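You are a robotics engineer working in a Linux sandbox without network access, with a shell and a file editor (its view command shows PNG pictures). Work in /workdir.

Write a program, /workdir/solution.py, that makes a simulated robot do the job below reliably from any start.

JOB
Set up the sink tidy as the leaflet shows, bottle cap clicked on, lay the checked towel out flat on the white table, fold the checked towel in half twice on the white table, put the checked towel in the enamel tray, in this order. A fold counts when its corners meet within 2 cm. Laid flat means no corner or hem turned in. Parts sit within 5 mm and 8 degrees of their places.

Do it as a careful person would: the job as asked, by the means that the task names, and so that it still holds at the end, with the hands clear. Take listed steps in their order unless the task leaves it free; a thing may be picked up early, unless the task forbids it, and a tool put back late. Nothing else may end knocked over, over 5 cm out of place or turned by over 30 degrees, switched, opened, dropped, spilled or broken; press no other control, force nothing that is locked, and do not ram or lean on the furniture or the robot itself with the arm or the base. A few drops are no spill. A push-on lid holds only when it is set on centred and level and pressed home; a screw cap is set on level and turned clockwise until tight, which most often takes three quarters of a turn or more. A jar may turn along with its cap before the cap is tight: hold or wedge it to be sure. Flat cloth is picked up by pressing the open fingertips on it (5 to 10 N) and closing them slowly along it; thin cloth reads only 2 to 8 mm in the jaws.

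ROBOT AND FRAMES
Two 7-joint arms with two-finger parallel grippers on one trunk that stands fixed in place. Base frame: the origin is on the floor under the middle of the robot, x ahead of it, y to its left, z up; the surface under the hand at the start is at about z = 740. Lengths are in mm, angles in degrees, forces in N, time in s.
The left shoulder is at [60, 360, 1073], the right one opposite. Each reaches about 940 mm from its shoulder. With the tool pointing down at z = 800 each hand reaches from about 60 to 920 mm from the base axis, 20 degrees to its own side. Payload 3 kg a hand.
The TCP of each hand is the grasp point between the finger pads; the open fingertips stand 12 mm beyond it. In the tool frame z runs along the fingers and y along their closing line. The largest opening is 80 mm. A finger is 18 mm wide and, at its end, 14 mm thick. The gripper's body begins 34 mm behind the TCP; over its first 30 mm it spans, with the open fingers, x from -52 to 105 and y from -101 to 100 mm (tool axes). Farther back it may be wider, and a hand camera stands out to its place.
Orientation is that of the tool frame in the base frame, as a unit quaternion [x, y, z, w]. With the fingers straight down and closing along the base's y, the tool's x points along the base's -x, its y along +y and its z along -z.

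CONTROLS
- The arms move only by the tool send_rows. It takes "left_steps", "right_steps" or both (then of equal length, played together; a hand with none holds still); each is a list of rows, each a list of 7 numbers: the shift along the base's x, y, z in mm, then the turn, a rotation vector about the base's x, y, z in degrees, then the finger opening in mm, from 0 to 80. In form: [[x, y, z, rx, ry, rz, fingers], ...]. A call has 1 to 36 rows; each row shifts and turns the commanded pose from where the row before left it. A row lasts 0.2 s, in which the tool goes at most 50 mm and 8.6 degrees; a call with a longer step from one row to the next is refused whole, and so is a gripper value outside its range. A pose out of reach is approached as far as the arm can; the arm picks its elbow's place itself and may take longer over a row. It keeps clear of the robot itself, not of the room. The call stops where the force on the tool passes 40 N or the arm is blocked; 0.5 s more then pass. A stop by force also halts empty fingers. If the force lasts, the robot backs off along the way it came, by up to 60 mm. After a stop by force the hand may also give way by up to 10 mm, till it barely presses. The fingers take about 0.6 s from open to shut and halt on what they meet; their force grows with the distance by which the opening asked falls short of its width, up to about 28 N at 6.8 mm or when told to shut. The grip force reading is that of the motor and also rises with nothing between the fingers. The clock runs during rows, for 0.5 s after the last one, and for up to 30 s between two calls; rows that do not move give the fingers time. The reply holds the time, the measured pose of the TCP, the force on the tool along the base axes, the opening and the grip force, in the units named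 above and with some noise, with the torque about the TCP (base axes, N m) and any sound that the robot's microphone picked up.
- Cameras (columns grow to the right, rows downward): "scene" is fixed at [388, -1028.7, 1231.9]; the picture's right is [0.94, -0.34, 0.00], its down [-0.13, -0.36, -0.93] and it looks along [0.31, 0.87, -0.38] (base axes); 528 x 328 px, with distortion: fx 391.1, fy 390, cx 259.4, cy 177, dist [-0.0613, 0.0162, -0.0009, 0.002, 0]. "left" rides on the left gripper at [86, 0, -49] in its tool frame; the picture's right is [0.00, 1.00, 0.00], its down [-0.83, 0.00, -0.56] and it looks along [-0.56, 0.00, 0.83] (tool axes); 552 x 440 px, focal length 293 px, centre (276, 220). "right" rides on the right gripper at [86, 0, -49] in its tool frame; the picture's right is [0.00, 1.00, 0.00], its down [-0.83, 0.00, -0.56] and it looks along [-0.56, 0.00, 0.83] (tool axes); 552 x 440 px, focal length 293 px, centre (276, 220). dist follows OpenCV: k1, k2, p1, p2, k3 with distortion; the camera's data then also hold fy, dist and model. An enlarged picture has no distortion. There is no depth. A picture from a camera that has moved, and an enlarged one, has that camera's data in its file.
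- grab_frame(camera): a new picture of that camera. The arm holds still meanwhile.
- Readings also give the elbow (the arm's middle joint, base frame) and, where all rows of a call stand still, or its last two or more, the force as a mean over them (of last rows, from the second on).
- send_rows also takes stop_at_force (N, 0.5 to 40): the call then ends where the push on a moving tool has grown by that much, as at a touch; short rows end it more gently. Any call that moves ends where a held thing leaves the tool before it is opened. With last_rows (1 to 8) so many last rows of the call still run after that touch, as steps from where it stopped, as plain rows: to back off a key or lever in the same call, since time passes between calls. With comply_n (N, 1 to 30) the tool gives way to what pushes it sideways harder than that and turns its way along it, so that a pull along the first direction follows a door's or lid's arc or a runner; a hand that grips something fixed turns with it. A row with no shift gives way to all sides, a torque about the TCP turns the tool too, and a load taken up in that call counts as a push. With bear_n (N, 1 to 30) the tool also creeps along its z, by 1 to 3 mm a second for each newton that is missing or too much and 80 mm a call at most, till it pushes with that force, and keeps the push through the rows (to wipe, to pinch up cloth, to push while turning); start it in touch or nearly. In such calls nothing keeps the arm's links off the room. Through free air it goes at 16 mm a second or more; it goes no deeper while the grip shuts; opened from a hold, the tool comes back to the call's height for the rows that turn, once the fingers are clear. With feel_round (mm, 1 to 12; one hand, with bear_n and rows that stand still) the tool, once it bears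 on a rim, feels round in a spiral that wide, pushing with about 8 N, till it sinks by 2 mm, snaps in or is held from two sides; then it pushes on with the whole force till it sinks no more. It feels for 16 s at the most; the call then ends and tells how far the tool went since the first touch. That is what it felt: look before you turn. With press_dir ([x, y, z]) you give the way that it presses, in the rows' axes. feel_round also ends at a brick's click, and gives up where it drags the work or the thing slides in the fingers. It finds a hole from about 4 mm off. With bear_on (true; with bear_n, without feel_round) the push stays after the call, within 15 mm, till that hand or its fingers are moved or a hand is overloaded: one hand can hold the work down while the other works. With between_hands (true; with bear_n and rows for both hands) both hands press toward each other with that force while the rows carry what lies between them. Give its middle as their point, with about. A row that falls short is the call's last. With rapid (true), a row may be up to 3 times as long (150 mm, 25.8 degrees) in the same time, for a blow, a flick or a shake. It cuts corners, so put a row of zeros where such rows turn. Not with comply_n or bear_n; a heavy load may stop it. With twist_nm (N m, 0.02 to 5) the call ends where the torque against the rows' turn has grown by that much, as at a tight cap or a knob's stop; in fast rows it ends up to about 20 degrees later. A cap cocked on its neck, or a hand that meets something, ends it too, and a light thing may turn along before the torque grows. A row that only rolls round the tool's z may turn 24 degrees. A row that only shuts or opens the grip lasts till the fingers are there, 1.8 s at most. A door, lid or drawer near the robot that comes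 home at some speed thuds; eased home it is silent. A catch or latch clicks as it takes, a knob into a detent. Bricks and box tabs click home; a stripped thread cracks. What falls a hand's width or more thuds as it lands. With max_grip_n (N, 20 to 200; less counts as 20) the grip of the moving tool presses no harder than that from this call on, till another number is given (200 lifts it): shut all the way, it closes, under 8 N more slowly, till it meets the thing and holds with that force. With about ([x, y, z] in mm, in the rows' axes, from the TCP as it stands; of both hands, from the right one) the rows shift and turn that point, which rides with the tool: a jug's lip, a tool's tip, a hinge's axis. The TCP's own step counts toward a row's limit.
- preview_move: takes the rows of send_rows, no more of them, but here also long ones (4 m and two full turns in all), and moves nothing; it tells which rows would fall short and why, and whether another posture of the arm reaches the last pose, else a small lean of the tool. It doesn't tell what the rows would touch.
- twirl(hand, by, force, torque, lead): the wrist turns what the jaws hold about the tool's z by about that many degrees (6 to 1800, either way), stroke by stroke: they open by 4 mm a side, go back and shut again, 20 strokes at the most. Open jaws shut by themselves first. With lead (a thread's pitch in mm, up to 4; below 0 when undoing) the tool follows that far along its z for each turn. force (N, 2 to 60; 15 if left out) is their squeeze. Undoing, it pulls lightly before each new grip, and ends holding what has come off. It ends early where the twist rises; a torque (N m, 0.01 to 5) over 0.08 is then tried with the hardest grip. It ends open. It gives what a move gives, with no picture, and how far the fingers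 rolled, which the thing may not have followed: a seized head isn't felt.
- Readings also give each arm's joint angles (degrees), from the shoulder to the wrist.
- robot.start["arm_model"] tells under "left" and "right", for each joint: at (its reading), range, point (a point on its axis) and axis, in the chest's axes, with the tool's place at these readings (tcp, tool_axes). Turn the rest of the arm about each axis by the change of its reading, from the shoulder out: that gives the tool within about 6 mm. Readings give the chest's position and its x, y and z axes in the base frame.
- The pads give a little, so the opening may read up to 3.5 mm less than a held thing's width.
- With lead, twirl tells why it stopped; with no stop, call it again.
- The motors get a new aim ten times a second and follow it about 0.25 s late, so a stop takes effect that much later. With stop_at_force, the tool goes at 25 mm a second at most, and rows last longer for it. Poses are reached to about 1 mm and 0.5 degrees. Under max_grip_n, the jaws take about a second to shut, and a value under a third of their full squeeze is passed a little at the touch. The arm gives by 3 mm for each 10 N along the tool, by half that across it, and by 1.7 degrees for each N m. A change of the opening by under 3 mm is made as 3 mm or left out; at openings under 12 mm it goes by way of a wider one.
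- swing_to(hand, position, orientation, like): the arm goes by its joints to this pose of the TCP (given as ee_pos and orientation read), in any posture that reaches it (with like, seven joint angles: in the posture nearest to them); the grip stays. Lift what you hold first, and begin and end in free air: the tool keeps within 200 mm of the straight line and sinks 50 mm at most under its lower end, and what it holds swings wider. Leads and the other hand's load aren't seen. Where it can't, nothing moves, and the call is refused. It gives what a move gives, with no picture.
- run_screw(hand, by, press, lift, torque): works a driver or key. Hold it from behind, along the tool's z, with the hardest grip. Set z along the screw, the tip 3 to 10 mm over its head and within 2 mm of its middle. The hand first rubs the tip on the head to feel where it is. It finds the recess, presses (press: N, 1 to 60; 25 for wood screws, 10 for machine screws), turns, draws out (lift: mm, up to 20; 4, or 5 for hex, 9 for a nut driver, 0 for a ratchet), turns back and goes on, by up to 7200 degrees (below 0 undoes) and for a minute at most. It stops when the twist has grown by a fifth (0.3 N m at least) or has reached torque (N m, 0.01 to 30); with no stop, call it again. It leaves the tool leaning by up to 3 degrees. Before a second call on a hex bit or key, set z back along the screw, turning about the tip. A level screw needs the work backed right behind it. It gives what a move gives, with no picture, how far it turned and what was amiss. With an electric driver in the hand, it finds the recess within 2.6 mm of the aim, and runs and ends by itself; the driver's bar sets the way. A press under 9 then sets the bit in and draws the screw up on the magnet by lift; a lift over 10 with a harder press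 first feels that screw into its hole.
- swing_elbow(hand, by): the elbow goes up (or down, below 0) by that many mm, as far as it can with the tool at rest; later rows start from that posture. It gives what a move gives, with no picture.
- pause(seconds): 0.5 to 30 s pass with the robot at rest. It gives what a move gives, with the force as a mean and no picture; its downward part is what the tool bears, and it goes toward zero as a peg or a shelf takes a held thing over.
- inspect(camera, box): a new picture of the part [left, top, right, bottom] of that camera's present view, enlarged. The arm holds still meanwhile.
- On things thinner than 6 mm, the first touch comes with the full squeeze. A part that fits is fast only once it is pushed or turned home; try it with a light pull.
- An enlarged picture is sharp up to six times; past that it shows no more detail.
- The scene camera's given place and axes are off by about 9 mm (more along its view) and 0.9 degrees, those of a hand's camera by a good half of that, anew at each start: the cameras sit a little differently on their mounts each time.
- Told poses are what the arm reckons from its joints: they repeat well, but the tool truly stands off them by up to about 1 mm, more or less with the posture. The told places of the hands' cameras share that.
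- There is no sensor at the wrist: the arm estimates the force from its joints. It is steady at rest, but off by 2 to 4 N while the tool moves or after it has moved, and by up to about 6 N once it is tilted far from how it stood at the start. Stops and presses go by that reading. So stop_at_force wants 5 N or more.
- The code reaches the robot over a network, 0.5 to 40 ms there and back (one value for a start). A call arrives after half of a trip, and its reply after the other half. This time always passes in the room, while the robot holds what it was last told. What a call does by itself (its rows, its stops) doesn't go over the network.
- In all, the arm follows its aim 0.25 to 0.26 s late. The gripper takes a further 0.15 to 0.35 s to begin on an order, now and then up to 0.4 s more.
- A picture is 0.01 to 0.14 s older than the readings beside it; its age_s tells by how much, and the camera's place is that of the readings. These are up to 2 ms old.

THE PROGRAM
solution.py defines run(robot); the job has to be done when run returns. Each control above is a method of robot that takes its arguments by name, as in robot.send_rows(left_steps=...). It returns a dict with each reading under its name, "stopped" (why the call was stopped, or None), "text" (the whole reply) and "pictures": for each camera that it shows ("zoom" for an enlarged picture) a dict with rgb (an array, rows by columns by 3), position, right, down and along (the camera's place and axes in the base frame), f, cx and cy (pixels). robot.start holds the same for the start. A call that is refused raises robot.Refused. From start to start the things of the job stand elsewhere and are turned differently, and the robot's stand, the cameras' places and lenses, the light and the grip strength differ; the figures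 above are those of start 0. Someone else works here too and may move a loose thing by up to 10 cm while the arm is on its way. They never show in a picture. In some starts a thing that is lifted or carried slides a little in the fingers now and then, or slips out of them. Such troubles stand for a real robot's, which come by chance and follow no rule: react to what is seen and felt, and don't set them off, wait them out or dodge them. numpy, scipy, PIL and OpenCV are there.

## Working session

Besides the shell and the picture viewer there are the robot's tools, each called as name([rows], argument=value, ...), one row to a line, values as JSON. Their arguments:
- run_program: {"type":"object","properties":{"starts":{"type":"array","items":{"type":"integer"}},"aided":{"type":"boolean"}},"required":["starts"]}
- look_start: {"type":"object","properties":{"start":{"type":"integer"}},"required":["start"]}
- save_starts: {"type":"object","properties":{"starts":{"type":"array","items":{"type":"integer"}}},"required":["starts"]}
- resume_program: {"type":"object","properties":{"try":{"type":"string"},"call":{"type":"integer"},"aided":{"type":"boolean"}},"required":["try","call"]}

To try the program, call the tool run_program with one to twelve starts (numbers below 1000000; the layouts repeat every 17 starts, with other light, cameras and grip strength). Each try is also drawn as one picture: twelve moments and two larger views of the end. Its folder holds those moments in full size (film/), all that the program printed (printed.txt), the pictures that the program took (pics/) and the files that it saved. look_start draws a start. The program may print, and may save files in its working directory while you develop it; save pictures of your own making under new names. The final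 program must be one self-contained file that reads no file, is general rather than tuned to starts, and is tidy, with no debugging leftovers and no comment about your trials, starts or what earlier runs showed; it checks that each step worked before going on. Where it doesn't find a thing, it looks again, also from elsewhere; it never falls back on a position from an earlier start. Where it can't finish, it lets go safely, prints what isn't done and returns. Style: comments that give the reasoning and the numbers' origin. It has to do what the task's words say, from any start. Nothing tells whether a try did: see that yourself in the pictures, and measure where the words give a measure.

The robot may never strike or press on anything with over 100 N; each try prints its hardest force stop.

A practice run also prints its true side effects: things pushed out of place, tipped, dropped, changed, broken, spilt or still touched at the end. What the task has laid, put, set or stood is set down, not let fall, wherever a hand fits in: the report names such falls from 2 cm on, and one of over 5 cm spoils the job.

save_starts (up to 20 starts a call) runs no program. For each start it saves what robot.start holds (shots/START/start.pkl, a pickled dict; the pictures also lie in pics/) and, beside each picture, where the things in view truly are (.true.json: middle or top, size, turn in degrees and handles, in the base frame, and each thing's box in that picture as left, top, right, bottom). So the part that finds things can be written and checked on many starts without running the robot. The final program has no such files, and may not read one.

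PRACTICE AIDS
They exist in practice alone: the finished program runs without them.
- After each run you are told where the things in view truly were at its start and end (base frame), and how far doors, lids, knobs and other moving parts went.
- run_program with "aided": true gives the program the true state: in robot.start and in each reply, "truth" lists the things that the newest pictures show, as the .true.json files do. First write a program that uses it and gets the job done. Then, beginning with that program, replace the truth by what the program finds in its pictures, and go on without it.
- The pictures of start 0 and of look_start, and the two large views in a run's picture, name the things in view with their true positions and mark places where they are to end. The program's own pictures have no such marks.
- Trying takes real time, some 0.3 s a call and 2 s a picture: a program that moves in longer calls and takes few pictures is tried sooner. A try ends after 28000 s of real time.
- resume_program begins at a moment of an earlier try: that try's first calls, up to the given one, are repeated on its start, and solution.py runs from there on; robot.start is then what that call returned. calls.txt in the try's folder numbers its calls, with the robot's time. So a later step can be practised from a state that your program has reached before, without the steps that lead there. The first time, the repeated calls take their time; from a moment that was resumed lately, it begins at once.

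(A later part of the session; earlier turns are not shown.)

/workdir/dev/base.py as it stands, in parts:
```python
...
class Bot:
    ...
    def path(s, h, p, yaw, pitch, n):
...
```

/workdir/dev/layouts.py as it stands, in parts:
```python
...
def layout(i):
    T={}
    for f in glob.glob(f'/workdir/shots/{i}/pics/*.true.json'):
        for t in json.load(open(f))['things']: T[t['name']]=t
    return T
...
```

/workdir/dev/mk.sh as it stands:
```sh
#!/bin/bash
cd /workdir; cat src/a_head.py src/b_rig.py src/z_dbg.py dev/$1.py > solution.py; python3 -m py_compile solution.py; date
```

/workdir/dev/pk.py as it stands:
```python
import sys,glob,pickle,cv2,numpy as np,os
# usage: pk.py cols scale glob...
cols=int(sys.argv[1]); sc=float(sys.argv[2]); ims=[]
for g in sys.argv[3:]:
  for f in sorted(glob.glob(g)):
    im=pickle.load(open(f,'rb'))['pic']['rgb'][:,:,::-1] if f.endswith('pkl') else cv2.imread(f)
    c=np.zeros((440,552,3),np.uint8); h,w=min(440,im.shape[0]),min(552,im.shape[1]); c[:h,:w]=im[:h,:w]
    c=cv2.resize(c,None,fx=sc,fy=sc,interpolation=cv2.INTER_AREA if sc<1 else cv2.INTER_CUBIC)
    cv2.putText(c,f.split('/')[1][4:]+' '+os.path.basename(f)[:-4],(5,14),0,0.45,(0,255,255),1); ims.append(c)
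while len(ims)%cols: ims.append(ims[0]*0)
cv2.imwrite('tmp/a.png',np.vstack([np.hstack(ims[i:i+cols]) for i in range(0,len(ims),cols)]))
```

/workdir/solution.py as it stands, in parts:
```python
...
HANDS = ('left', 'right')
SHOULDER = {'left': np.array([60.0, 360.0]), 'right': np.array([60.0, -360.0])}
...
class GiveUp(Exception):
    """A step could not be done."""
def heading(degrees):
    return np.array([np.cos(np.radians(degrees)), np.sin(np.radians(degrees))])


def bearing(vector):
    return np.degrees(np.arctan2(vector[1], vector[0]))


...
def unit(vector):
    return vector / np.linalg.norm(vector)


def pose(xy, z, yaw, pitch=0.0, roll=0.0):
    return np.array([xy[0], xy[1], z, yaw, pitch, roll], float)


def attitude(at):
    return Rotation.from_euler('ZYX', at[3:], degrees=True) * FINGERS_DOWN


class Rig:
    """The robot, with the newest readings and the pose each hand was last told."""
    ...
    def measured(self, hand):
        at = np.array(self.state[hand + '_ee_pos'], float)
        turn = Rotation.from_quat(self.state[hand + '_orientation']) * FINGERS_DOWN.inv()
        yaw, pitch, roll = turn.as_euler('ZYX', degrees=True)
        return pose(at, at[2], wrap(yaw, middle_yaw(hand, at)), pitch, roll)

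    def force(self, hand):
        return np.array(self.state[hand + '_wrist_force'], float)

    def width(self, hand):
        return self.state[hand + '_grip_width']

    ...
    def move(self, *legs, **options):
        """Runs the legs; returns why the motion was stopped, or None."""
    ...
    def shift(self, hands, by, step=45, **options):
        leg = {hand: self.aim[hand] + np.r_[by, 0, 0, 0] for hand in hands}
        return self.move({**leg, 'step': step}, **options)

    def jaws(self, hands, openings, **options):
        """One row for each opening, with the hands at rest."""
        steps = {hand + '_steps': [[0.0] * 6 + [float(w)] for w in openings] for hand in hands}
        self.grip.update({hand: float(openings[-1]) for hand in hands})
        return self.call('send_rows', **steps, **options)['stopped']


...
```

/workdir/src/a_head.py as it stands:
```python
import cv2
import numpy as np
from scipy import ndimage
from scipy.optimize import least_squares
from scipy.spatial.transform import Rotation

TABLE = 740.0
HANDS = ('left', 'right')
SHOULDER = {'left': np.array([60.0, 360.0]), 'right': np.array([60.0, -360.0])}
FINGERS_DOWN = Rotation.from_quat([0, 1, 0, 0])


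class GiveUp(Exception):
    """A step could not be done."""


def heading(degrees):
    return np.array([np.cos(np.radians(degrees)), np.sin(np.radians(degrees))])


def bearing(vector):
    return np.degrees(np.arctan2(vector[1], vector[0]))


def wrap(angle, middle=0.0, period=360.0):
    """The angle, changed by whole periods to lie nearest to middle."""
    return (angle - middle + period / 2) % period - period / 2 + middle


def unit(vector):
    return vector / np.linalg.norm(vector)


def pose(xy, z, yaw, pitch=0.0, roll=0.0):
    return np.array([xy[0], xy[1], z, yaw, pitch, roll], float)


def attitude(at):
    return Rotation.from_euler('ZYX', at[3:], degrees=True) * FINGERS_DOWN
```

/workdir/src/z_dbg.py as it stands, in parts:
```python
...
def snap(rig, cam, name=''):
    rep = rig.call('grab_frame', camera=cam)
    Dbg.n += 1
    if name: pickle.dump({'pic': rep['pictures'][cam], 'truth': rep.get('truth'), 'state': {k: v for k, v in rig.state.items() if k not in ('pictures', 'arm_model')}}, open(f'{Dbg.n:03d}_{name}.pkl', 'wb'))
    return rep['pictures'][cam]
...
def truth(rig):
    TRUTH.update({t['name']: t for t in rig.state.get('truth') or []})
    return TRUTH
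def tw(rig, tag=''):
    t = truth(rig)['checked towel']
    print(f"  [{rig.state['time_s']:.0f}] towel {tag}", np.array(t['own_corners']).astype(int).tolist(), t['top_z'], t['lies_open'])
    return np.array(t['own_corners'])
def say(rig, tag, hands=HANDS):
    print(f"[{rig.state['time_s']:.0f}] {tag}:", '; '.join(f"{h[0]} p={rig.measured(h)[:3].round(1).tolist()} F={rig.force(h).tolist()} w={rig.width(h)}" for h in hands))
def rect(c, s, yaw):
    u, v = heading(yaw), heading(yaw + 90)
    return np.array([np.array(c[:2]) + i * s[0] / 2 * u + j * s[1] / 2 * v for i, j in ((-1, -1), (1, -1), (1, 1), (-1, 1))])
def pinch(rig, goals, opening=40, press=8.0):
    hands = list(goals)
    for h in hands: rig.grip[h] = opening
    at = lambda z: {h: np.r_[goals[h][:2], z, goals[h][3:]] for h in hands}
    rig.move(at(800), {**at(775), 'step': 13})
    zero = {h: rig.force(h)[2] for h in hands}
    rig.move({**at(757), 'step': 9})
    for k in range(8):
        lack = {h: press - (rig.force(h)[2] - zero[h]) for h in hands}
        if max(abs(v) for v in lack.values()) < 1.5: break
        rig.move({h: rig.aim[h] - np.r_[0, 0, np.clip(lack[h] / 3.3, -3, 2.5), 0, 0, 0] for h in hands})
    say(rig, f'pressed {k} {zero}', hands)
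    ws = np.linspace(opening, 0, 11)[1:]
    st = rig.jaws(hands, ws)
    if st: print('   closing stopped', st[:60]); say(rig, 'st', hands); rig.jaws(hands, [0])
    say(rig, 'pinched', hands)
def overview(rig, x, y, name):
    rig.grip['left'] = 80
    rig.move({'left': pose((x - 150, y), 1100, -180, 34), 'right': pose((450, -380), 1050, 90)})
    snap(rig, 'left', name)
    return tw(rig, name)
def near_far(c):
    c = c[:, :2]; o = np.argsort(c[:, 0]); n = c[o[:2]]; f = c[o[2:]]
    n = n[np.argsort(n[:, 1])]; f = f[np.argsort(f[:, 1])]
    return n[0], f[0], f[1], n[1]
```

View /workdir/tmp/a.png

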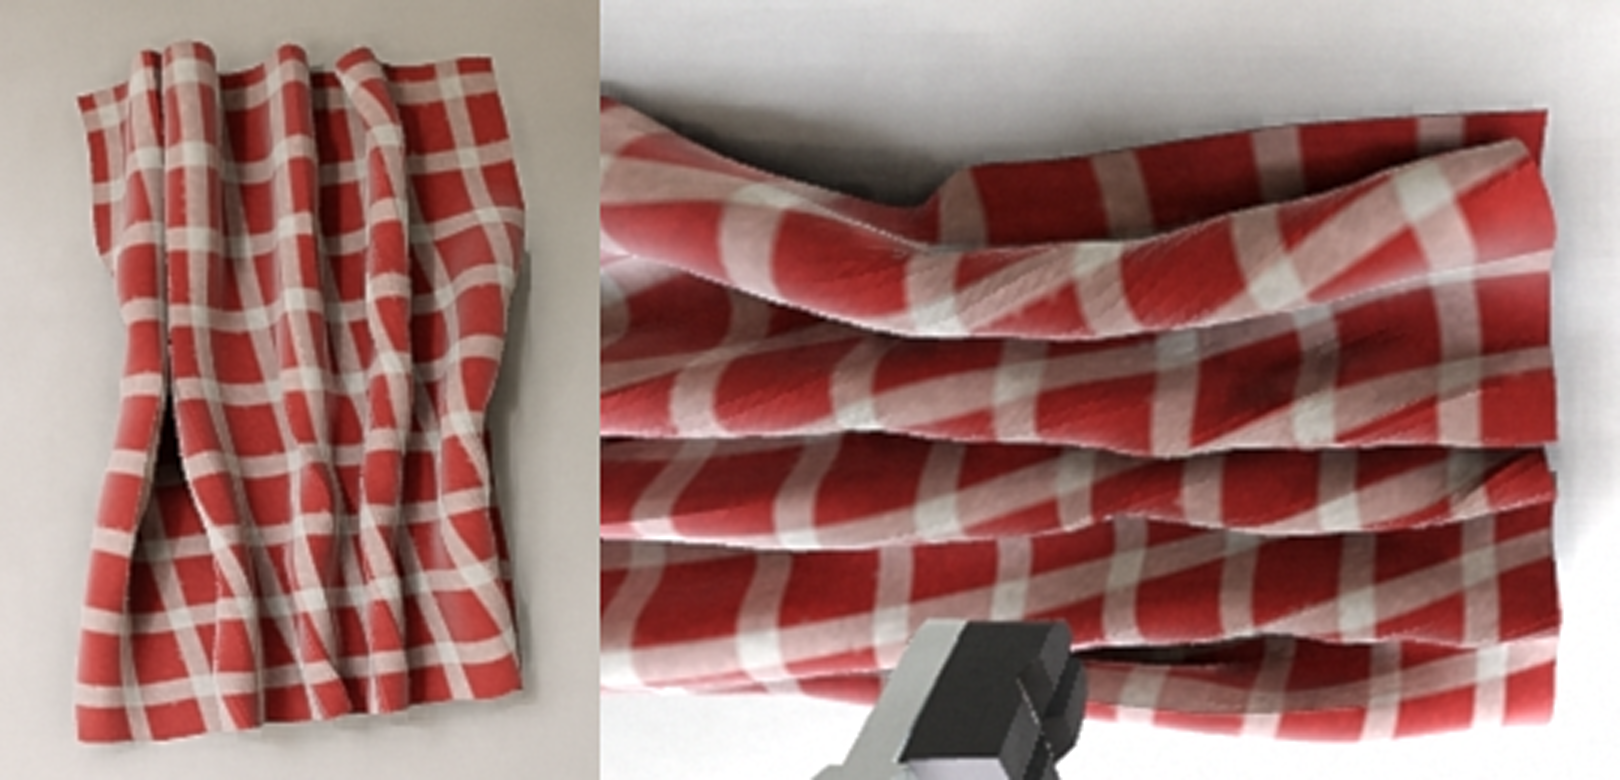

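```bash
cd /workdir; python3 - <<'E'
s=open('src/z_dbg.py').read()
i=s.index('def pinch'); j=s.index('def overview')
s=s[:i]+'''def pinch(rig, goals, opening=40, press=7.0):
    hands = list(goals)
    for h in hands: rig.grip[h] = opening
    at = lambda z: {h: np.r_[goals[h][:2], z, goals[h][3:]] for h in hands}
    rig.move(at(810), {**at(785), 'step': 13})
    zero = {h: rig.force(h)[2] for h in hands}
    rig.move({**at(759), 'step': 13})
    ws = list(np.linspace(opening, 0, 11)[1:])
    for again in range(3):
        done = set(); log = []
        for k in range(8):
            lack = {h: press - (rig.force(h)[2] - zero[h]) for h in hands}; log.append([round(float(press - v), 1) for v in lack.values()])
            done |= {h for h in hands if lack[h] < 0.5}
            if len(done) == len(hands): break
            rig.move({h: rig.aim[h] - np.r_[0, 0, np.clip((lack[h] + 1) / 3.3, 0.7, 2.2), 0, 0, 0] for h in hands if h not in done})
        st = rig.jaws(hands, ws)
        print('   pinch', log, [(rig.measured(h)[2].item(), rig.width(h)) for h in hands], (st or '')[:70])
        if not st: break
        for h in hands: rig.aim[h] = rig.measured(h); rig.grip[h] = max(0, min(rig.width(k) for k in hands) - 3)
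        ws = [w for w in ws if w < rig.grip[hands[0]]] or [0]
    rig.grip.update({h: 0 for h in hands})
def held(rig, hands):
    w = [rig.width(h) for h in hands]; print('   held', w)
    if min(w) < 0.8:
        for h in hands: snap(rig, h, 'miss')
        raise GiveUp('miss')
'''+s[j:]
s=s.replace("rig.move({'left': pose((x - 150, y), 1100, -180, 34), 'right': pose((450, -380), 1050, 90)})","rig.move({'left': pose((max(x - 150, 420), y), 1100, -180, 34 if x > 570 else 20), 'right': pose((450, -380), 1050, 90)})")
open('src/z_dbg.py','w').write(s)
E
cat > dev/f2.py <<'E'
def run(robot):
    try: run2(robot)
    except GiveUp as e: print('GAVE UP', e)
def frame(c):
    nr, fr, fl, nl = near_far(c)
    u = unit(fr + fl - nr - nl); v = np.array([-u[1], u[0]])
    return nr, fr, fl, nl, u, v, bearing(u)
def run2(robot):
    rig = Rig(robot); T = truth(rig)
    front = T['white table']['top'][0] - 365
    rig.move({'left': pose((560, 330), 1100, 0, 25), 'right': pose((560, -300), 1100, 0, 25)})
    snap(rig, 'left', 'survey'); truth(rig); snap(rig, 'right', 'survey'); truth(rig)
    left = max(rect(T[n]['centre'], T[n]['size'], T[n]['yaw'])[:, 1].max() for n in ('sink tidy', 'dish sponge', 'brush cup', 'pot brush', 'soap bottle', 'bottle cap'))
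    yc = left + 345
    t = T['enamel tray']; c = np.array(t['centre'][:2]); a = t['yaw']; V = VARIANT.get(int(c[0]), 0)
    need = yc + 280 - rect(c, t['size'], a)[:, 1].min()
    print('front', front, 'yc', round(yc), 'slide', round(need), 'variant', V)
    if need > 0:
        p = c + 116 * heading(a); rig.grip['left'] = 30
        rig.move({'left': pose(p, 860, a + 90)}, {'left': pose(p, 763, a + 90), 'step': 25})
        rig.jaws(['left'], [0]); rig.shift(['left'], (0, need, 0), 25)
        rig.jaws(['left'], [30]); rig.shift(['left'], (0, 0, 150))
    c = np.array(T['checked towel']['corners']).mean(0)
    c = overview(rig, c[0], c[1], 'pleated')
    nr, fr, fl, nl, u, v, a = frame(c)
    over = max(np.linalg.norm(fr - 27 * u - SHOULDER['right']), np.linalg.norm(fl - 27 * u - SHOULDER['left'])) - 780
    if over > 0:
        print('drag', over)
        G = {'left': pose((nr + nl) / 2 + 60 * u, 880, a - 90)}
        rig.move(G); pinch(rig, G); rig.shift(['left'], (0, 0, 15)); rig.shift(['left'], (-over * 1.2 - 15, 0, 0), 15); rig.jaws(['left'], [40]); rig.shift(['left'], (0, 0, 150))
        c = overview(rig, c.mean(0)[0] - over, c.mean(0)[1], 'pleated')
    def two(x, z, half, step, lean=0):
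        return {'left': pose((x, yc + half), z, -90, 0, lean), 'right': pose((x, yc - half), z, 90, 0, -lean), 'step': step}
    def stretch(x, z, lean=0):
        st = rig.move(two(x, z, 244, 5, lean), stop_at_force=8); say(rig, 'stretched')
        return (rig.measured('left')[1] - rig.measured('right')[1]) / 2 - (8 if st else 3)
    for k in range(3):
        nr, fr, fl, nl, u, v, a = frame(c)
        if k % 2 == 0: G = {'left': pose(fl - 27 * u - 9 * v, 880, a - 90), 'right': pose(fr - 27 * u + 9 * v, 880, a + 90)}
        else: G = {'left': pose(nl + 27 * u - 9 * v, 880, a - 90), 'right': pose(nr + 27 * u + 9 * v, 880, a + 90)}
        half = max(170, np.linalg.norm(G['left'][:2] - G['right'][:2]) / 2 - 10)
        rig.move(G); snap(rig, 'left', 'corner'); snap(rig, 'right', 'corner')
        pinch(rig, G)
        if k % 2 == 0:
            rig.shift(HANDS, (-20, 0, 60), 20); held(rig, HANDS)
            rig.move(two(front + 120, 1080, half, 30), two(front - 15, 1120, half, 25))
            half = stretch(front - 15, 1120)
            rig.move(two(front - 15, 1020, half, 25), two(front + 200, 790, half, 25), two(front + 325, 770, half, 20), two(front + 333, 757, half, 8))
        else:
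            rig.shift(HANDS, (20, 0, 60), 20); held(rig, HANDS)
            rig.move(two(front + 200, 1130, half, 30, 20), two(front + 380, 1130, half, 30, 35))
            half = stretch(front + 380, 1130, 35)
            rig.move(two(front + 330, 1080, half, 25, 30), two(front + 80, 800, half, 25), two(front + 40, 770, half, 15), two(front + 35, 757, half, 8))
        rig.jaws(HANDS, [20, 40]); rig.shift(HANDS, (0, 0, 120))
        c = overview(rig, front + 185, yc, 'pass')
        if T['checked towel']['lies_open'] > 0.96 and c[:, 2].max() < 747: break
    nr, fr, fl, nl, u, v, a = frame(c)
    def gap(c): return [round(float(np.linalg.norm(c[i] - c[j]))) for i, j in ((0, 1), (3, 2), (0, 3), (1, 2))]
    if V % 2 == 0:
        G = {'left': pose((nl + fl) / 2 - 12 * v, 880, a - 90), 'right': pose((nr + fr) / 2 + 12 * v, 880, a + 90)}
        half = np.linalg.norm(G['left'][:2] - G['right'][:2]) / 2 + 2
        rig.move(G); pinch(rig, G); rig.shift(HANDS, (0, 0, 40), 20); held(rig, HANDS)
        x = G['left'][0]
        rig.move(two(x, 960, half, 20), two(front + 30, 960, half, 20)); print('   hang', gap(tw(rig)))
        rig.move(two(front + 50, 920, half, 15), two(front + 190, 785, half, 15), two(front + 225, 759, half, 10))
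    else:
        G = {'left': pose(fl - 25 * u - 12 * v, 880, a - 90), 'right': pose(fr - 25 * u + 12 * v, 880, a + 90)}
        E = {'left': pose(nl + 12 * u - 12 * v, 880, a - 90), 'right': pose(nr + 12 * u + 12 * v, 880, a + 90)}
        rig.move(G); pinch(rig, G); rig.shift(HANDS, (-10, 0, 30), 15); held(rig, HANDS)
        def mix(s, z, lean, step): return {**{h: np.r_[(G[h] + s * (E[h] - G[h]))[:2], z, G[h][3], 0, lean * (1 if h == 'left' else -1)] for h in HANDS}, 'step': step}
        rig.move(mix(0.25, 850, 10, 20), mix(0.5, 885, 25, 20), mix(0.8, 830, 40, 20), mix(1, 775, 45, 12)); snap(rig, 'left', 'fold')
    rig.jaws(HANDS, [15, 36]); rig.shift(HANDS, (0, 0, 120))
    c = overview(rig, front + 185, yc, 'fold1'); print('FOLD1', gap(c))
    ends = near_far(c); o = np.argsort(c[:, 1]); r, l = c[o[:2], :2].mean(0), c[o[2:], :2].mean(0)
    v = unit(l - r); u = np.array([v[1], -v[0]]); a = bearing(u)
    r, l = r + 86 * u, l + 86 * u
    H = ['left']
    if V // 2 == 0:
        p = (r + l) / 2; G = {'left': pose(p, 880, a - 180)}
        rig.move(G); pinch(rig, G); rig.shift(H, (0, 0, 40), 20); held(rig, H)
        at = lambda s, z, step: {'left': pose(p + s * v, z, a - 180), 'step': step}
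        rig.move(at(0, 1040, 20), at(-130, 1040, 20)); print('   hang', gap(tw(rig))); snap(rig, 'scene')
        rig.move(at(-110, 1000, 15), at(110, 790, 15), at(150, 763, 10))
    else:
        p = r + 25 * v; q = l - 12 * v; G = {'left': pose(p, 880, a - 180)}
        rig.move(G); pinch(rig, G); rig.shift(H, (0, 10, 30), 15); held(rig, H)
        at = lambda s, z, lean, step: {'left': pose(p + s * (q - p), z, a - 180, 0, lean), 'step': step}
        rig.move(at(0.25, 880, 10, 20), at(0.5, 950, 25, 20), at(0.8, 860, 40, 20), at(1, 778, 45, 12)); snap(rig, 'left', 'fold')
    rig.jaws(H, [15, 36]); rig.shift(H, (0, 0, 120))
    c = overview(rig, front + 185, yc, 'fold2'); print('FOLD2', gap(c))
E
python3 - <<'E'
import sys; sys.path.insert(0,'/workdir/dev')
from layouts import *
V={}
for k,i in enumerate([0,1,3,6,9,10,13,15]):
    T=layout(i); t=T.get('enamel tray') or T['towel tray']; V[int(t.get('centre',t.get('top'))[0])]=k%4
print(V); open('/workdir/dev/f2.py','a').write(f'VARIANT = {V}\n')
E
dev/mk.sh f2; python3 - <<'E'
exec(open('/workdir/solution.py').read())
print(attitude(pose((0,0),0,-180,0,35)).apply([0,0,1]),attitude(pose((0,0),0,-90,0,35)).apply([0,0,1]))
E
```

```text
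{580: 0, 650: 1, 685: 3, 478: 3, 630: 0, 690: 1, 564: 2}
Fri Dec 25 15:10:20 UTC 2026
[ 7.02428547e-17 -5.73576436e-01 -8.19152044e-01] [ 5.73576436e-01  5.55111512e-17 -8.19152044e-01]
```

run_program(starts=[0,1,3,6,9,10,13], aided=true)

```text
start 0: the program ran to its end; ended at 75 s after 46 calls; force stops 3, the hardest at 40 N; side effects: red towel is still touched; picture: runs/014_start0/film.png
truly, at the start (base frame, mm): sink tidy middle [501.0, -283.0, 756.0], turned 154.0 degrees; dish sponge middle [700.0, -323.0, 769.0], turned -46.0 degrees; brush cup middle [405.0, -141.0, 773.0], turned -103.0 degrees; pot brush middle [437.0, -440.0, 790.0], turned 97.0 degrees; soap bottle middle [525.0, -425.0, 797.0], turned -146.0 degrees; bottle cap middle [484.0, -151.0, 753.0], turned 22.0 degrees; checked towel middle [543.0, 118.0, 753.0], its own corners [[408.0, -19.0, 741.0], [729.0, 38.0, 741.0], [683.0, 244.0, 741.0], [356.0, 197.0, 741.0]], 39% lying open; white table top [675.0, 70.0, 740.0], turned 90.0 degrees; towel tray top [580.0, 492.0, 744.0], turned -73.0 degrees; sink tidy leaflet middle [865.0, -258.0, 873.0], turned -86.0 degrees; enamel tray middle [580.0, 492.0, 754.0], turned -73.0 degrees
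truly, at the end (base frame, mm): sink tidy middle [501.0, -283.0, 756.0], turned 154.0 degrees; dish sponge middle [700.0, -323.0, 769.0], turned -46.0 degrees; brush cup middle [406.0, -141.0, 773.0], turned -104.0 degrees; pot brush middle [437.0, -440.0, 790.0], turned 97.0 degrees; soap bottle middle [525.0, -425.0, 797.0], turned -146.0 degrees; bottle cap middle [484.0, -151.0, 753.0], turned 22.0 degrees; checked towel middle [497.0, 225.0, 747.0], its own corners [[330.0, -40.0, 741.0], [676.0, 2.0, 756.0], [655.0, 488.0, 741.0], [371.0, 465.0, 783.0]], 94% lying open; white table top [675.0, 70.0, 740.0], turned 90.0 degrees; towel tray top [578.0, 675.0, 744.0], turned -73.0 degrees; enamel tray middle [578.0, 675.0, 754.0], turned -73.0 degrees
front 310.0 yc 236 slide 184 variant 0
  [16] towel pleated [[408, -19, 741], [729, 38, 741], [683, 244, 741], [356, 197, 741]] 781.0 0.39
   pinch [[0.4, 0.5], [-0.6, -0.1], [1.5, 0.6], [5.2, 3.7], [6.4, 5.2], [8.2, 6.7]] [(753.8, 1.5), (753.9, 2.3)] 
   held [1.5, 2.3]
[40] stretched: l p=[295.5, 478.4, 1119.4] F=[-1.0, -1.6, -0.3] w=1.5; r p=[294.0, -8.1, 1119.4] F=[1.1, 1.6, -1.8] w=2.3
  [57] towel pass [[340, -51, 741], [676, 1, 752], [663, 480, 741], [324, 465, 741]] 754.0 0.97
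   STOP stopped in row 1 (left hand): the force on the tool passed its limit at 40 N (the readings
   STOP stopped in row 1 (left hand): the force on the tool passed its limit at 40 N (the readings
   STOP stopped in row 1 (left hand): the force on the tool passed its limit at 40 N (the readings
   pinch [[0.2, -1.1], [0.5, -1.4], [1.5, 0.9], [1.8, 2.9], [0.4, -1.4], [1.6, 1.6], [5.0, 0.2], [2.4, 4.8]] [(754.0, 2.7), (754.4, 0.0)] 
   held [2.7, 0.0]
GAVE UP miss

start 1: the program ran to its end; ended at 54 s after 37 calls; force stops 0; side effects: none; picture: runs/014_start1/film.png
truly, at the start (base frame, mm): sink tidy middle [646.0, -353.0, 756.0], turned 104.0 degrees; dish sponge middle [804.0, -208.0, 769.0], turned 76.0 degrees; brush cup middle [484.0, -126.0, 773.0], turned 142.0 degrees; pot brush middle [471.0, -431.0, 790.0], turned -110.0 degrees; soap bottle middle [797.0, -317.0, 797.0], turned 29.0 degrees; bottle cap middle [691.0, -201.0, 753.0], turned 121.0 degrees; checked towel middle [659.0, 128.0, 753.0], its own corners [[506.0, 11.0, 741.0], [832.0, 25.0, 741.0], [812.0, 240.0, 743.0], [484.0, 232.0, 741.0]], 39% lying open; white table top [775.0, 70.0, 740.0], turned 90.0 degrees; towel tray top [650.0, 488.0, 744.0], turned -78.0 degrees; enamel tray middle [650.0, 488.0, 754.0], turned -78.0 degrees
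truly, at the end (base frame, mm): sink tidy middle [646.0, -353.0, 756.0], turned 104.0 degrees; dish sponge middle [804.0, -208.0, 769.0], turned 76.0 degrees; brush cup middle [484.0, -126.0, 773.0], turned 142.0 degrees; pot brush middle [471.0, -431.0, 790.0], turned -110.0 degrees; soap bottle middle [797.0, -317.0, 797.0], turned 29.0 degrees; bottle cap middle [691.0, -201.0, 753.0], turned 121.0 degrees; checked towel middle [658.0, 129.0, 753.0], its own corners [[506.0, 11.0, 741.0], [832.0, 25.0, 741.0], [812.0, 240.0, 743.0], [484.0, 232.0, 741.0]], 39% lying open; white table top [775.0, 70.0, 740.0], turned 90.0 degrees; sink tidy leaflet middle [997.0, -199.0, 873.0], turned -86.0 degrees
front 410.0 yc 257 slide 197 variant 1
  [18] towel pleated [[506, 11, 741], [832, 25, 741], [812, 240, 743], [484, 232, 741]] 780.0 0.39
drag 58.19723482270217
   pinch [[8.7]] [(759.0, 0.0)] 
  [38] towel pleated [[506, 11, 741], [832, 25, 741], [812, 240, 743], [484, 232, 741]] 780.0 0.39
   SHORT ['right hand out of reach, approached as far as the arm can: row 15 (row 15: the arm is stretched; short by 4.0 mm and 0.0 degrees)']
   SHORT ['right hand out of reach, approached as far as the arm can: row 1 (row 1: the arm is stretched; short by 42.0 mm and 0.0 degrees)']
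   SHORT ['right hand out of reach, approached as far as the arm can: row 2 (row 2: the arm is stretched; short by 13.0 mm and 0.0 degrees)']
   pinch [[-1.1, 0.1], [-1.3, 1.0], [-0.6, 1.4], [-0.9, 1.2], [-0.8, 1.0], [-0.8, 0.8], [-1.2, 2.0], [0.1, 2.4]] [(817.5, 0.0), (860.5, 0.0)] 
   held [0.0, 0.0]
GAVE UP miss

start 3: the program ran to its end; ended at 60 s after 41 calls; force stops 0; side effects: red towel is still touched; picture: runs/014_start3/film.png
truly, at the start (base frame, mm): sink tidy middle [547.0, -189.0, 756.0], turned -180.0 degrees; dish sponge middle [768.0, -227.0, 769.0], turned 130.0 degrees; brush cup middle [463.0, -427.0, 773.0], turned 123.0 degrees; pot brush middle [809.0, -451.0, 790.0], turned 165.0 degrees; soap bottle middle [595.0, -325.0, 797.0], turned 81.0 degrees; bottle cap middle [475.0, -540.0, 753.0], turned -65.0 degrees; checked towel middle [700.0, 41.0, 753.0], its own corners [[542.0, -70.0, 741.0], [868.0, -70.0, 741.0], [861.0, 141.0, 743.0], [530.0, 152.0, 741.0]], 39% lying open; white table top [775.0, 20.0, 740.0], turned 90.0 degrees; towel tray top [685.0, 376.0, 744.0], turned -90.0 degrees; enamel tray middle [685.0, 376.0, 754.0], turned -90.0 degrees
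truly, at the end (base frame, mm): sink tidy middle [547.0, -189.0, 756.0], turned -180.0 degrees; dish sponge middle [768.0, -227.0, 769.0], turned 130.0 degrees; brush cup middle [463.0, -427.0, 773.0], turned 123.0 degrees; pot brush middle [809.0, -451.0, 790.0], turned 165.0 degrees; soap bottle middle [595.0, -325.0, 797.0], turned 81.0 degrees; bottle cap middle [475.0, -540.0, 753.0], turned -65.0 degrees; checked towel middle [637.0, 35.0, 753.0], its own corners [[499.0, -98.0, 741.0], [779.0, -50.0, 789.0], [813.0, 114.0, 742.0], [483.0, 138.0, 741.0]], 43% lying open; white table top [775.0, 20.0, 740.0], turned 90.0 degrees; sink tidy leaflet middle [1004.0, -308.0, 873.0], turned -93.0 degrees
front 410.0 yc 211 slide 232 variant 3
  [17] towel pleated [[542, -70, 741], [868, -70, 741], [861, 141, 743], [530, 152, 741]] 781.0 0.39
drag 53.26422533497794
   pinch [[0.2], [0.0], [1.1], [4.4], [7.5]] [(754.9, 2.2)] 
  [39] towel pleated [[494, -92, 741], [816, -53, 741], [812, 114, 741], [483, 138, 741]] 780.0 0.44
   SHORT ['left hand out of reach, approached as far as the arm can: row 1 (row 1: joint 1, 2 at its end (1 is at the shoulder); short by 13.0 mm and 0.0 degrees)']
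   pinch [[-0.2, -0.6], [0.4, -1.3], [-1.1, -0.4], [-1.0, 1.1], [-1.1, 0.0], [-1.7, -0.2], [-0.4, -0.4], [-0.8, -1.3]] [(769.5, 0.0), (754.3, 2.5)] 
   held [0.0, 2.5]
GAVE UP miss

start 6: the program ran to its end; ended at 78 s after 45 calls; force stops 0; side effects: red towel is still touched; picture: runs/014_start6/film.png
truly, at the start (base frame, mm): sink tidy middle [513.0, -355.0, 756.0], turned 58.0 degrees; dish sponge middle [580.0, -150.0, 769.0], turned -112.0 degrees; brush cup middle [467.0, -193.0, 773.0], turned 142.0 degrees; pot brush middle [305.0, -273.0, 790.0], turned 16.0 degrees; soap bottle middle [678.0, -315.0, 797.0], turned 2.0 degrees; bottle cap middle [367.0, -187.0, 753.0], turned -106.0 degrees; checked towel middle [499.0, 157.0, 751.0], its own corners [[341.0, 42.0, 741.0], [667.0, 41.0, 741.0], [658.0, 255.0, 741.0], [327.0, 261.0, 741.0]], 43% lying open; white table top [625.0, 70.0, 740.0], turned 90.0 degrees; towel tray top [478.0, 461.0, 744.0], turned -69.0 degrees; sink tidy leaflet middle [842.0, -181.0, 873.0], turned -84.0 degrees; enamel tray middle [478.0, 461.0, 754.0], turned -69.0 degrees
truly, at the end (base frame, mm): sink tidy middle [513.0, -355.0, 756.0], turned 58.0 degrees; dish sponge middle [580.0, -150.0, 769.0], turned -112.0 degrees; brush cup middle [467.0, -193.0, 773.0], turned 142.0 degrees; pot brush middle [305.0, -273.0, 790.0], turned 16.0 degrees; soap bottle middle [678.0, -315.0, 797.0], turned 2.0 degrees; bottle cap middle [367.0, -187.0, 753.0], turned -106.0 degrees; checked towel middle [465.0, 256.0, 746.0], its own corners [[287.0, 0.0, 741.0], [627.0, 2.0, 741.0], [596.0, 457.0, 752.0], [325.0, 469.0, 784.0]], 93% lying open; white table top [625.0, 70.0, 740.0],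 turned 90.0 degrees; towel tray top [478.0, 685.0, 744.0], turned -69.0 degrees; enamel tray middle [478.0, 685.0, 754.0], turned -69.0 degrees
front 260.0 yc 238 slide 224 variant 3
  [16] towel pleated [[341, 42, 741], [667, 41, 741], [658, 255, 741], [327, 261, 741]] 779.0 0.43
   pinch [[-0.1, 1.3], [-0.9, 1.2], [1.4, 1.5], [5.0, 4.6], [8.2, 6.7]] [(754.9, 2.1), (753.7, 2.3)] 
   held [1.9, 2.3]
   STOP stopped in row 15 (right hand): the force on the tool changed by as much as was asked; the
[40] stretched: l p=[244.9, 470.5, 1118.4] F=[1.2, -4.1, -0.6] w=1.9; r p=[244.3, 5.0, 1119.3] F=[0.5, 5.7, 0.7] w=2.3
  [58] towel pass [[293, -11, 741], [628, 3, 741], [596, 452, 753], [296, 502, 741]] 764.0 0.95
   pinch [[2.2, -0.6], [2.4, -0.6], [2.6, 0.3], [3.0, 3.7], [5.3, 3.4], [7.5, 9.6]] [(754.3, 3.8), (754.2, 4.0)] stopped in row 9 (right hand): the held thing left the tool; the comma
   pinch [[2.8, -0.4], [9.2, 3.1], [13.0, 8.3]] [(754.0, 1.5), (753.5, 0.0)] 
   held [1.5, 0.0]
GAVE UP miss

start 9: the program ran to its end; ended at 125 s after 66 calls; force stops 0; side effects: none; picture: runs/014_start9/film.png
truly, at the start (base frame, mm): sink tidy middle [607.0, -199.0, 756.0], turned 22.0 degrees; dish sponge middle [711.0, -361.0, 769.0], turned 92.0 degrees; brush cup middle [454.0, -204.0, 773.0], turned 21.0 degrees; pot brush middle [613.0, -357.0, 790.0], turned 174.0 degrees; soap bottle middle [570.0, -459.0, 797.0], turned 115.0 degrees; bottle cap middle [339.0, -458.0, 753.0], turned 97.0 degrees; checked towel middle [565.0, 65.0, 753.0], its own corners [[374.0, 39.0, 741.0], [664.0, -111.0, 741.0], [754.0, 87.0, 743.0], [465.0, 242.0, 741.0]], 39% lying open; white table top [675.0, 20.0, 740.0], turned 90.0 degrees; towel tray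 top [630.0, 354.0, 744.0], turned -98.0 degrees; sink tidy leaflet middle [891.0, -318.0, 873.0], turned -80.0 degrees; enamel tray middle [630.0, 354.0, 754.0], turned -98.0 degrees
truly, at the end (base frame, mm): sink tidy middle [607.0, -199.0, 756.0], turned 22.0 degrees; dish sponge middle [711.0, -361.0, 769.0], turned 92.0 degrees; brush cup middle [454.0, -204.0, 773.0], turned 21.0 degrees; pot brush middle [613.0, -357.0, 790.0], turned 174.0 degrees; soap bottle middle [570.0, -459.0, 797.0], turned 115.0 degrees; bottle cap middle [339.0, -458.0, 753.0], turned 97.0 degrees; checked towel middle [477.0, 234.0, 755.0], its own corners [[415.0, 163.0, 741.0], [518.0, 110.0, 744.0], [490.0, 215.0, 741.0], [504.0, 180.0, 759.0]], 26% lying open; white table top [675.0, 20.0, 740.0], turned 90.0 degrees
front 310.0 yc 226 slide 291 variant 0
  [16] towel pleated [[374, 39, 741], [664, -111, 741], [754, 87, 743], [465, 242, 741]] 781.0 0.39
   pinch [[-1.4, -0.1], [-1.3, 0.8], [-1.2, 1.7], [1.8, 4.6], [3.9, 6.3], [6.4, 6.4], [6.8, 8.4]] [(754.2, 2.5), (753.5, 4.2)] 
   held [2.5, 3.1]
[45] stretched: l p=[295.5, 468.0, 1120.9] F=[1.2, -0.7, -0.1] w=2.2; r p=[295.9, -17.2, 1120.4] F=[1.3, 4.5, -2.5] w=3.1
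  [57] towel pass [[327, -51, 741], [674, -29, 741], [664, 470, 741], [326, 465, 741]] 753.0 0.99
   pinch [[-1.5, -0.1], [-1.6, -0.3], [-2.0, -0.5], [0.6, 1.0], [7.7, 4.0], [5.5, 7.5]] [(754.0, 2.8), (753.6, 2.5)] 
   held [2.5, 2.5]
  [79] towel  [[315, -30, 790], [342, -32, 793], [325, 481, 785], [323, 481, 792]] 963.0 0.11
   hang [27, 7, 511, 513]
  [90] towel fold1 [[379, -36, 745], [384, -33, 742], [377, 481, 741], [376, 479, 744]] 764.0 0.5
FOLD1 [7, 4, 515, 514]
   pinch [[-2.9], [-0.2], [-0.6], [2.7], [12.3]] [(754.9, 10.9)] stopped in row 7 (left hand): the held thing left the tool; the comman
   pinch [[0.7], [5.4], [5.7], [8.2]] [(754.4, 2.2)] 
   held [2.2]
  [114] towel  [[407, 106, 785], [505, 90, 744], [491, 184, 741], [499, 101, 774]] 1038.0 0.14
   hang [107, 90, 93, 95]
  [125] towel fold2 [[415, 163, 741], [518, 110, 744], [490, 215, 741], [504, 180, 759]] 794.0 0.26
FOLD2 [116, 42, 92, 109]

start 10: the program ran to its end; ended at 113 s after 63 calls; force stops 0; side effects: none; picture: runs/014_start10/film.png
truly, at the start (base frame, mm): sink tidy middle [581.0, -275.0, 756.0], turned 75.0 degrees; dish sponge middle [733.0, -298.0, 769.0], turned -147.0 degrees; brush cup middle [833.0, -188.0, 773.0], turned 158.0 degrees; pot brush middle [667.0, -513.0, 790.0], turned 166.0 degrees; soap bottle middle [564.0, -446.0, 797.0], turned -83.0 degrees; bottle cap middle [598.0, -522.0, 753.0], turned 57.0 degrees; checked towel middle [678.0, 27.0, 753.0], its own corners [[527.0, -92.0, 741.0], [852.0, -75.0, 741.0], [831.0, 138.0, 742.0], [501.0, 128.0, 741.0]], 40% lying open; white table top [825.0, 20.0, 740.0], turned 90.0 degrees; towel tray top [690.0, 390.0, 744.0], turned -78.0 degrees; enamel tray middle [690.0,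 390.0, 754.0], turned -78.0 degrees
truly, at the end (base frame, mm): sink tidy middle [581.0, -275.0, 756.0], turned 75.0 degrees; dish sponge middle [733.0, -298.0, 769.0], turned -147.0 degrees; brush cup middle [833.0, -188.0, 773.0], turned 158.0 degrees; pot brush middle [667.0, -513.0, 790.0], turned 166.0 degrees; soap bottle middle [564.0, -446.0, 797.0], turned -83.0 degrees; bottle cap middle [598.0, -522.0, 753.0], turned 57.0 degrees; checked towel middle [653.0, 189.0, 741.0], its own corners [[495.0, -82.0, 741.0], [830.0, -54.0, 741.0], [815.0, 449.0, 741.0], [468.0, 426.0, 741.0]], 97% lying open; white table top [825.0, 20.0, 740.0], turned 90.0 degrees; enamel tray middle [690.0, 620.0, 754.0], turned -78.0 degrees
front 460.0 yc 192 slide 230 variant 1
  [16] towel pleated [[527, -92, 741], [852, -75, 741], [831, 138, 742], [501, 128, 741]] 780.0 0.4
drag 35.997813011507674
   pinch [[4.2], [8.4]] [(758.3, 2.2)] 
  [39] towel pleated [[514, -127, 741], [828, -68, 741], [802, 124, 741], [469, 140, 741]] 780.0 0.47
   pinch [[0.2, -1.6], [0.5, -0.5], [1.1, -0.1], [3.2, 1.9], [5.4, 3.7], [7.1, 5.0], [7.1, 6.5], [6.9, 8.0]] [(760.1, 6.4), (754.3, 3.8)] stopped in row 9 (right hand): the held thing left the tool; the comma
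   pinch [[11.3, -0.7], [9.1, 2.7], [9.1, 4.2], [8.9, 6.0], [9.1, 7.8]] [(760.3, 6.4), (754.1, 2.2)] 
   held [2.9, 2.2]
   STOP stopped in row 15 (right hand): the force on the tool changed by as much as was asked; the
[73] stretched: l p=[445.3, 430.6, 1121.1] F=[0.2, -3.3, -0.3] w=2.9; r p=[444.6, -46.5, 1119.8] F=[-0.5, 4.0, -0.7] w=2.2
  [95] towel pass [[494, -84, 741], [831, -51, 741], [820, 444, 751], [474, 431, 741]] 753.0 0.97
   pinch [[-0.4, 0.9], [0.0, 1.0], [3.3, 1.4], [4.7, 5.6], [6.6, 7.8]] [(754.3, 11.5), (754.5, 11.2)] stopped in row 7 (left hand): the held thing left the tool; the comman
   pinch [[1.8, 1.0], [6.3, 5.3], [8.1, 7.2]] [(753.9, 0.0), (753.9, 0.0)] 
   held [0.0, 0.0]
GAVE UP miss

start 13: the program ran to its end; ended at 119 s after 63 calls; force stops 1, the hardest at 40 N; side effects: none; picture: runs/014_start13/film.png
truly, at the start (base frame, mm): sink tidy middle [422.0, -391.0, 756.0], turned -86.0 degrees; dish sponge middle [534.0, -273.0, 769.0], turned -12.0 degrees; brush cup middle [565.0, -406.0, 773.0], turned 86.0 degrees; pot brush middle [330.0, -244.0, 790.0], turned -163.0 degrees; soap bottle middle [418.0, -130.0, 797.0], turned 108.0 degrees; bottle cap middle [294.0, -412.0, 753.0], turned -124.0 degrees; checked towel middle [533.0, 79.0, 753.0], its own corners [[353.0, 10.0, 741.0], [668.0, -71.0, 741.0], [711.0, 141.0, 742.0], [395.0, 227.0, 741.0]], 39% lying open; white table top [625.0, 70.0, 740.0], turned 90.0 degrees; towel tray top [564.0, 404.0, 744.0], turned -69.0 degrees; enamel tray middle [564.0, 404.0, 754.0], turned -69.0 degrees; sink tidy leaflet middle [820.0, -266.0, 873.0], turned -98.0 degrees
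truly, at the end (base frame, mm): sink tidy middle [422.0, -391.0, 756.0], turned -86.0 degrees; dish sponge middle [534.0, -273.0, 769.0], turned -12.0 degrees; brush cup middle [565.0, -406.0, 773.0], turned 86.0 degrees; pot brush middle [330.0, -244.0, 790.0], turned -163.0 degrees; soap bottle middle [418.0, -130.0, 797.0], turned 108.0 degrees; bottle cap middle [294.0, -412.0, 753.0], turned -124.0 degrees; checked towel middle [407.0, 368.0, 747.0], its own corners [[340.0, 444.0, 746.0], [467.0, 285.0, 764.0], [326.0, 492.0, 742.0], [324.0, 486.0, 743.0]], 26% lying open; white table top [625.0, 70.0, 740.0], turned 90.0 degrees; towel tray top [566.0, 696.0, 744.0], turned -69.0 degrees; sink tidy leaflet middle [820.0, -266.0, 873.0], turned -98.0 degrees
front 260.0 yc 249 slide 292 variant 2
  [16] towel pleated [[353, 10, 741], [668, -71, 741], [711, 141, 742], [395, 227, 741]] 780.0 0.39
   pinch [[0.4, 0.7], [-0.4, 1.7], [-0.4, 3.6], [0.8, 5.4], [5.3, 6.5], [7.0, 8.6]] [(753.4, 6.2), (754.4, 6.8)] stopped in row 8 (right hand): the held thing left the tool; the comma
   pinch [[1.2, 1.3], [3.7, 3.4], [6.8, 7.5]] [(753.2, 1.8), (754.3, 2.3)] 
   held [1.8, 2.3]
[44] stretched: l p=[246.0, 493.2, 1119.8] F=[0.7, -0.4, -0.5] w=1.8; r p=[245.8, 5.2, 1119.4] F=[0.0, 1.0, -0.8] w=2.3
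  [60] towel pass [[292, -34, 741], [629, 7, 741], [614, 496, 741], [276, 483, 741]] 752.0 0.98
   pinch [[1.1, 1.7], [1.0, 1.5], [0.9, 1.0], [5.0, 3.4], [7.0, 5.2], [6.8, 7.9]] [(753.5, 2.1), (754.2, 2.6)] 
   held [2.1, 2.6]
  [80] towel  [[270, -8, 791], [304, -7, 790], [285, 503, 786], [283, 499, 788]] 963.0 0.12
   hang [34, 5, 507, 510]
  [93] towel fold1 [[331, -16, 742], [332, -9, 741], [326, 503, 742], [325, 499, 742]] 765.0 0.51
FOLD1 [7, 4, 515, 512]
   pinch [[-0.3], [0.1], [0.4], [5.3], [7.9]] [(754.1, 2.6)] 
   held [2.6]
   STOP stopped in row 35 (left hand): the force on the tool passed its limit at 40 N (the reading
  [119] towel fold2 [[340, 444, 746], [467, 285, 764], [326, 492, 742], [324, 486, 743]] 779.0 0.26
FOLD2 [204, 6, 45, 251]
```

```bash
cd /workdir; python3 dev/pk.py 6 0.55 $(for s in 0 1 3 6 9 10 13; do ls runs/014_start$s/*_{pass,fold1,fold2,miss}.pkl 2>/dev/null | sort; done)
```

```text
(no output)
```

View /workdir/tmp/a.png

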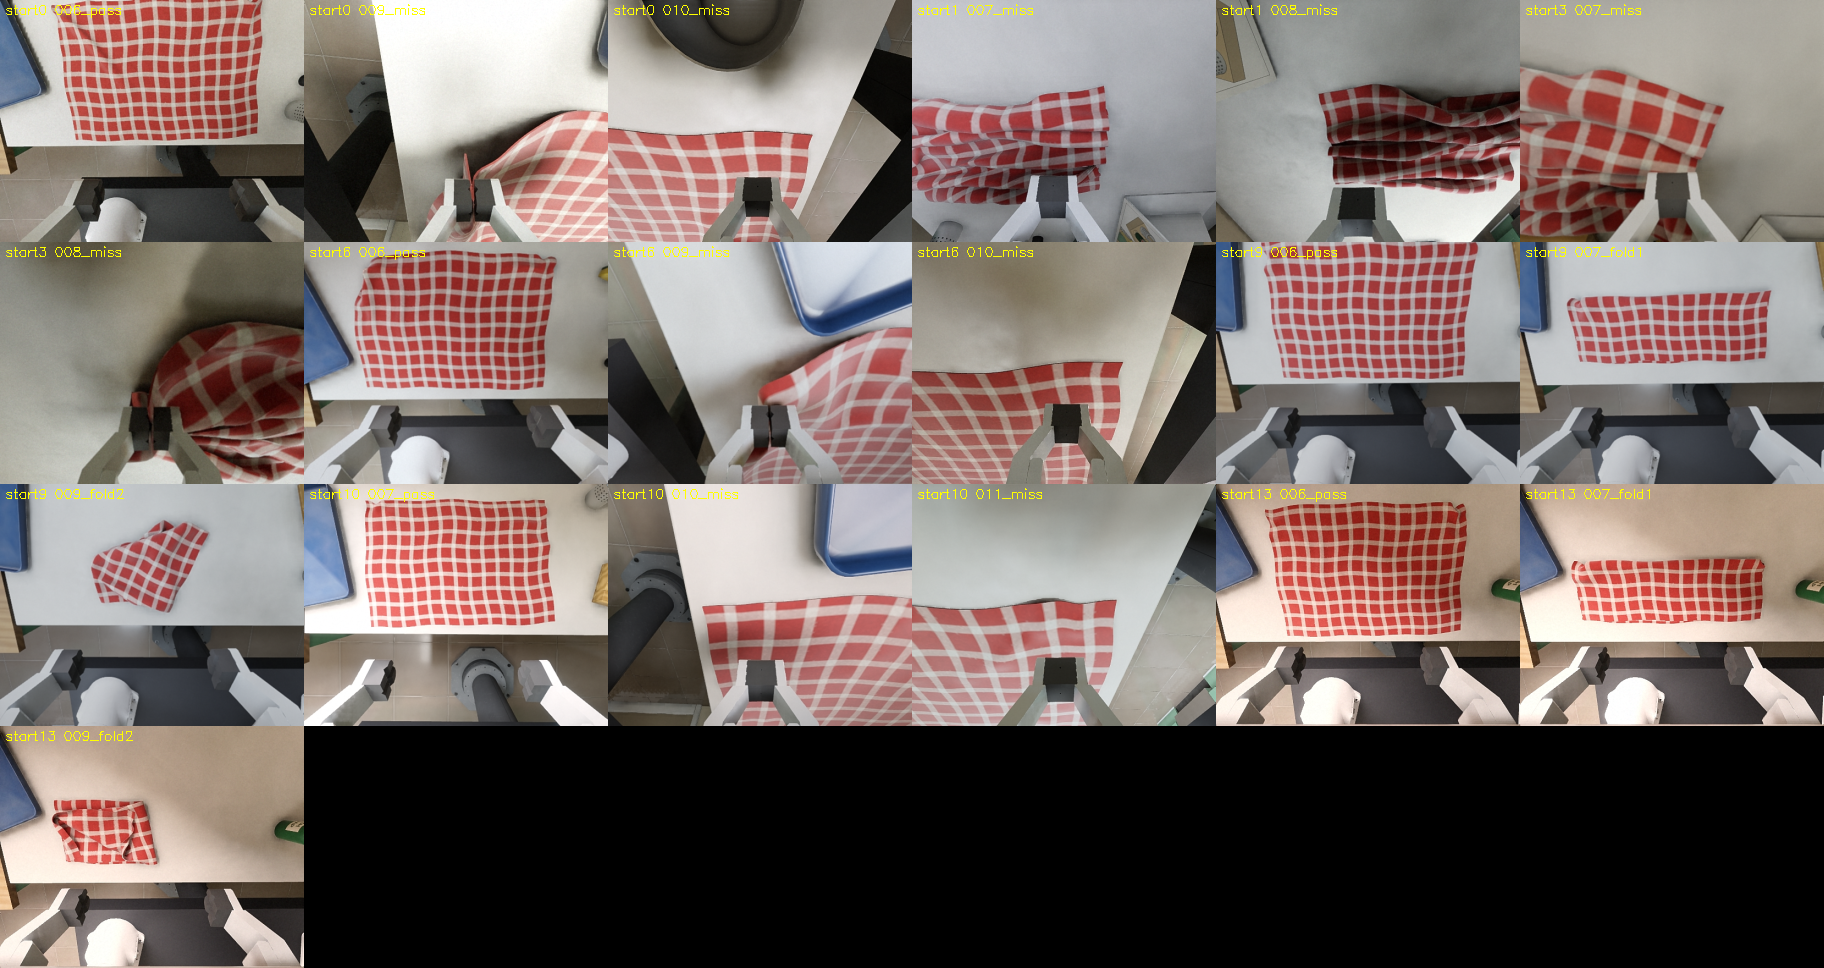

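```bash
cd /workdir; python3 - <<'E'
s=open('dev/f2.py').read()
i=s.index("    nr, fr, fl, nl, u, v, a = frame(c)\n    def gap")
s=s[:i].replace('for k in range(3):','for k in range(1):').replace('left + 345','left + 375').replace('VARIANT.get(int(c[0]), 0)','int(c[0])')
s=s.replace("        pinch(rig, G)\n        if k % 2 == 0:","""        for again in range(3):
            pinch(rig, G); rig.shift(HANDS, (0, 0, 15))
            if min(rig.width(h) for h in HANDS) > 0.8: break
            rig.jaws(HANDS, [40])
        if k % 2 == 0:""")
s+='''    nr, fr, fl, nl, u, v, a = frame(c)
    for trial in range(12):
        P = (trial + V) % 6; s = (0.12, 0.5, 0.88, 0.31, 0.69)[trial % 5]; inn = (13, 35, 60)[trial // 5]
        G = {'left': pose(nl + s * (fl - nl) - inn * v, 880, a - 90), 'right': pose(nr + s * (fr - nr) + inn * v, 880, a + 90)}
        w0 = 56 if P == 5 else 40; press = 9.5 if P == 4 else 7
        for h in HANDS: rig.grip[h] = w0
        at = lambda z: {h: np.r_[G[h][:2], z, G[h][3:]] for h in HANDS}
        rig.move(at(790), {**at(770), 'step': 10}); t0 = rig.state['time_s']
        zero = {h: rig.force(h)[2] for h in HANDS}
        rig.move({**at(756.5), 'step': 7})
        opt = {}
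        if P == 1: ws = [40] * 4 + list(np.linspace(40, 0, 11)[1:]); opt = dict(bear_n=8)
        else:
            done = set()
            for k in range(8):
                lack = {h: press - (rig.force(h)[2] - zero[h]) for h in HANDS}
                done |= {h for h in HANDS if lack[h] < 0.5}
                if len(done) == 2: break
                rig.move({h: rig.aim[h] - np.r_[0, 0, np.clip((lack[h] + 1) / 3.3, 0.7, 2.2), 0, 0, 0] for h in HANDS if h not in done})
            ws = {2: [0], 3: [32, 24, 16, 8, 0]}.get(P, list(np.arange(w0 - 4, -1, -4)))
            if P == 2: opt = dict(max_grip_n=20)
        f0 = [round(float(rig.force(h)[2] - zero[h]), 1) for h in HANDS]
        st = rig.jaws(HANDS, ws, **opt); w1 = [rig.width(h) for h in HANDS]
        f1 = [round(float(rig.force(h)[2] - zero[h]), 1) for h in HANDS]
        if st: rig.jaws(HANDS, [0])
        for h in HANDS: rig.aim[h] = rig.measured(h)
        rig.move(at(775), max_grip_n=200)
        print('T', P, f0, f1, w1, [rig.width(h) for h in HANDS], round(rig.state['time_s'] - t0), (st or '')[11:45])
        rig.move(at(754)); rig.jaws(HANDS, [20, 40]); rig.move(at(790))
    overview(rig, front + 185, yc, 'after')
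'''
open('dev/f3.py','w').write(s)
E
dev/mk.sh f3
```

```text
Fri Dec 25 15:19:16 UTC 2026
```

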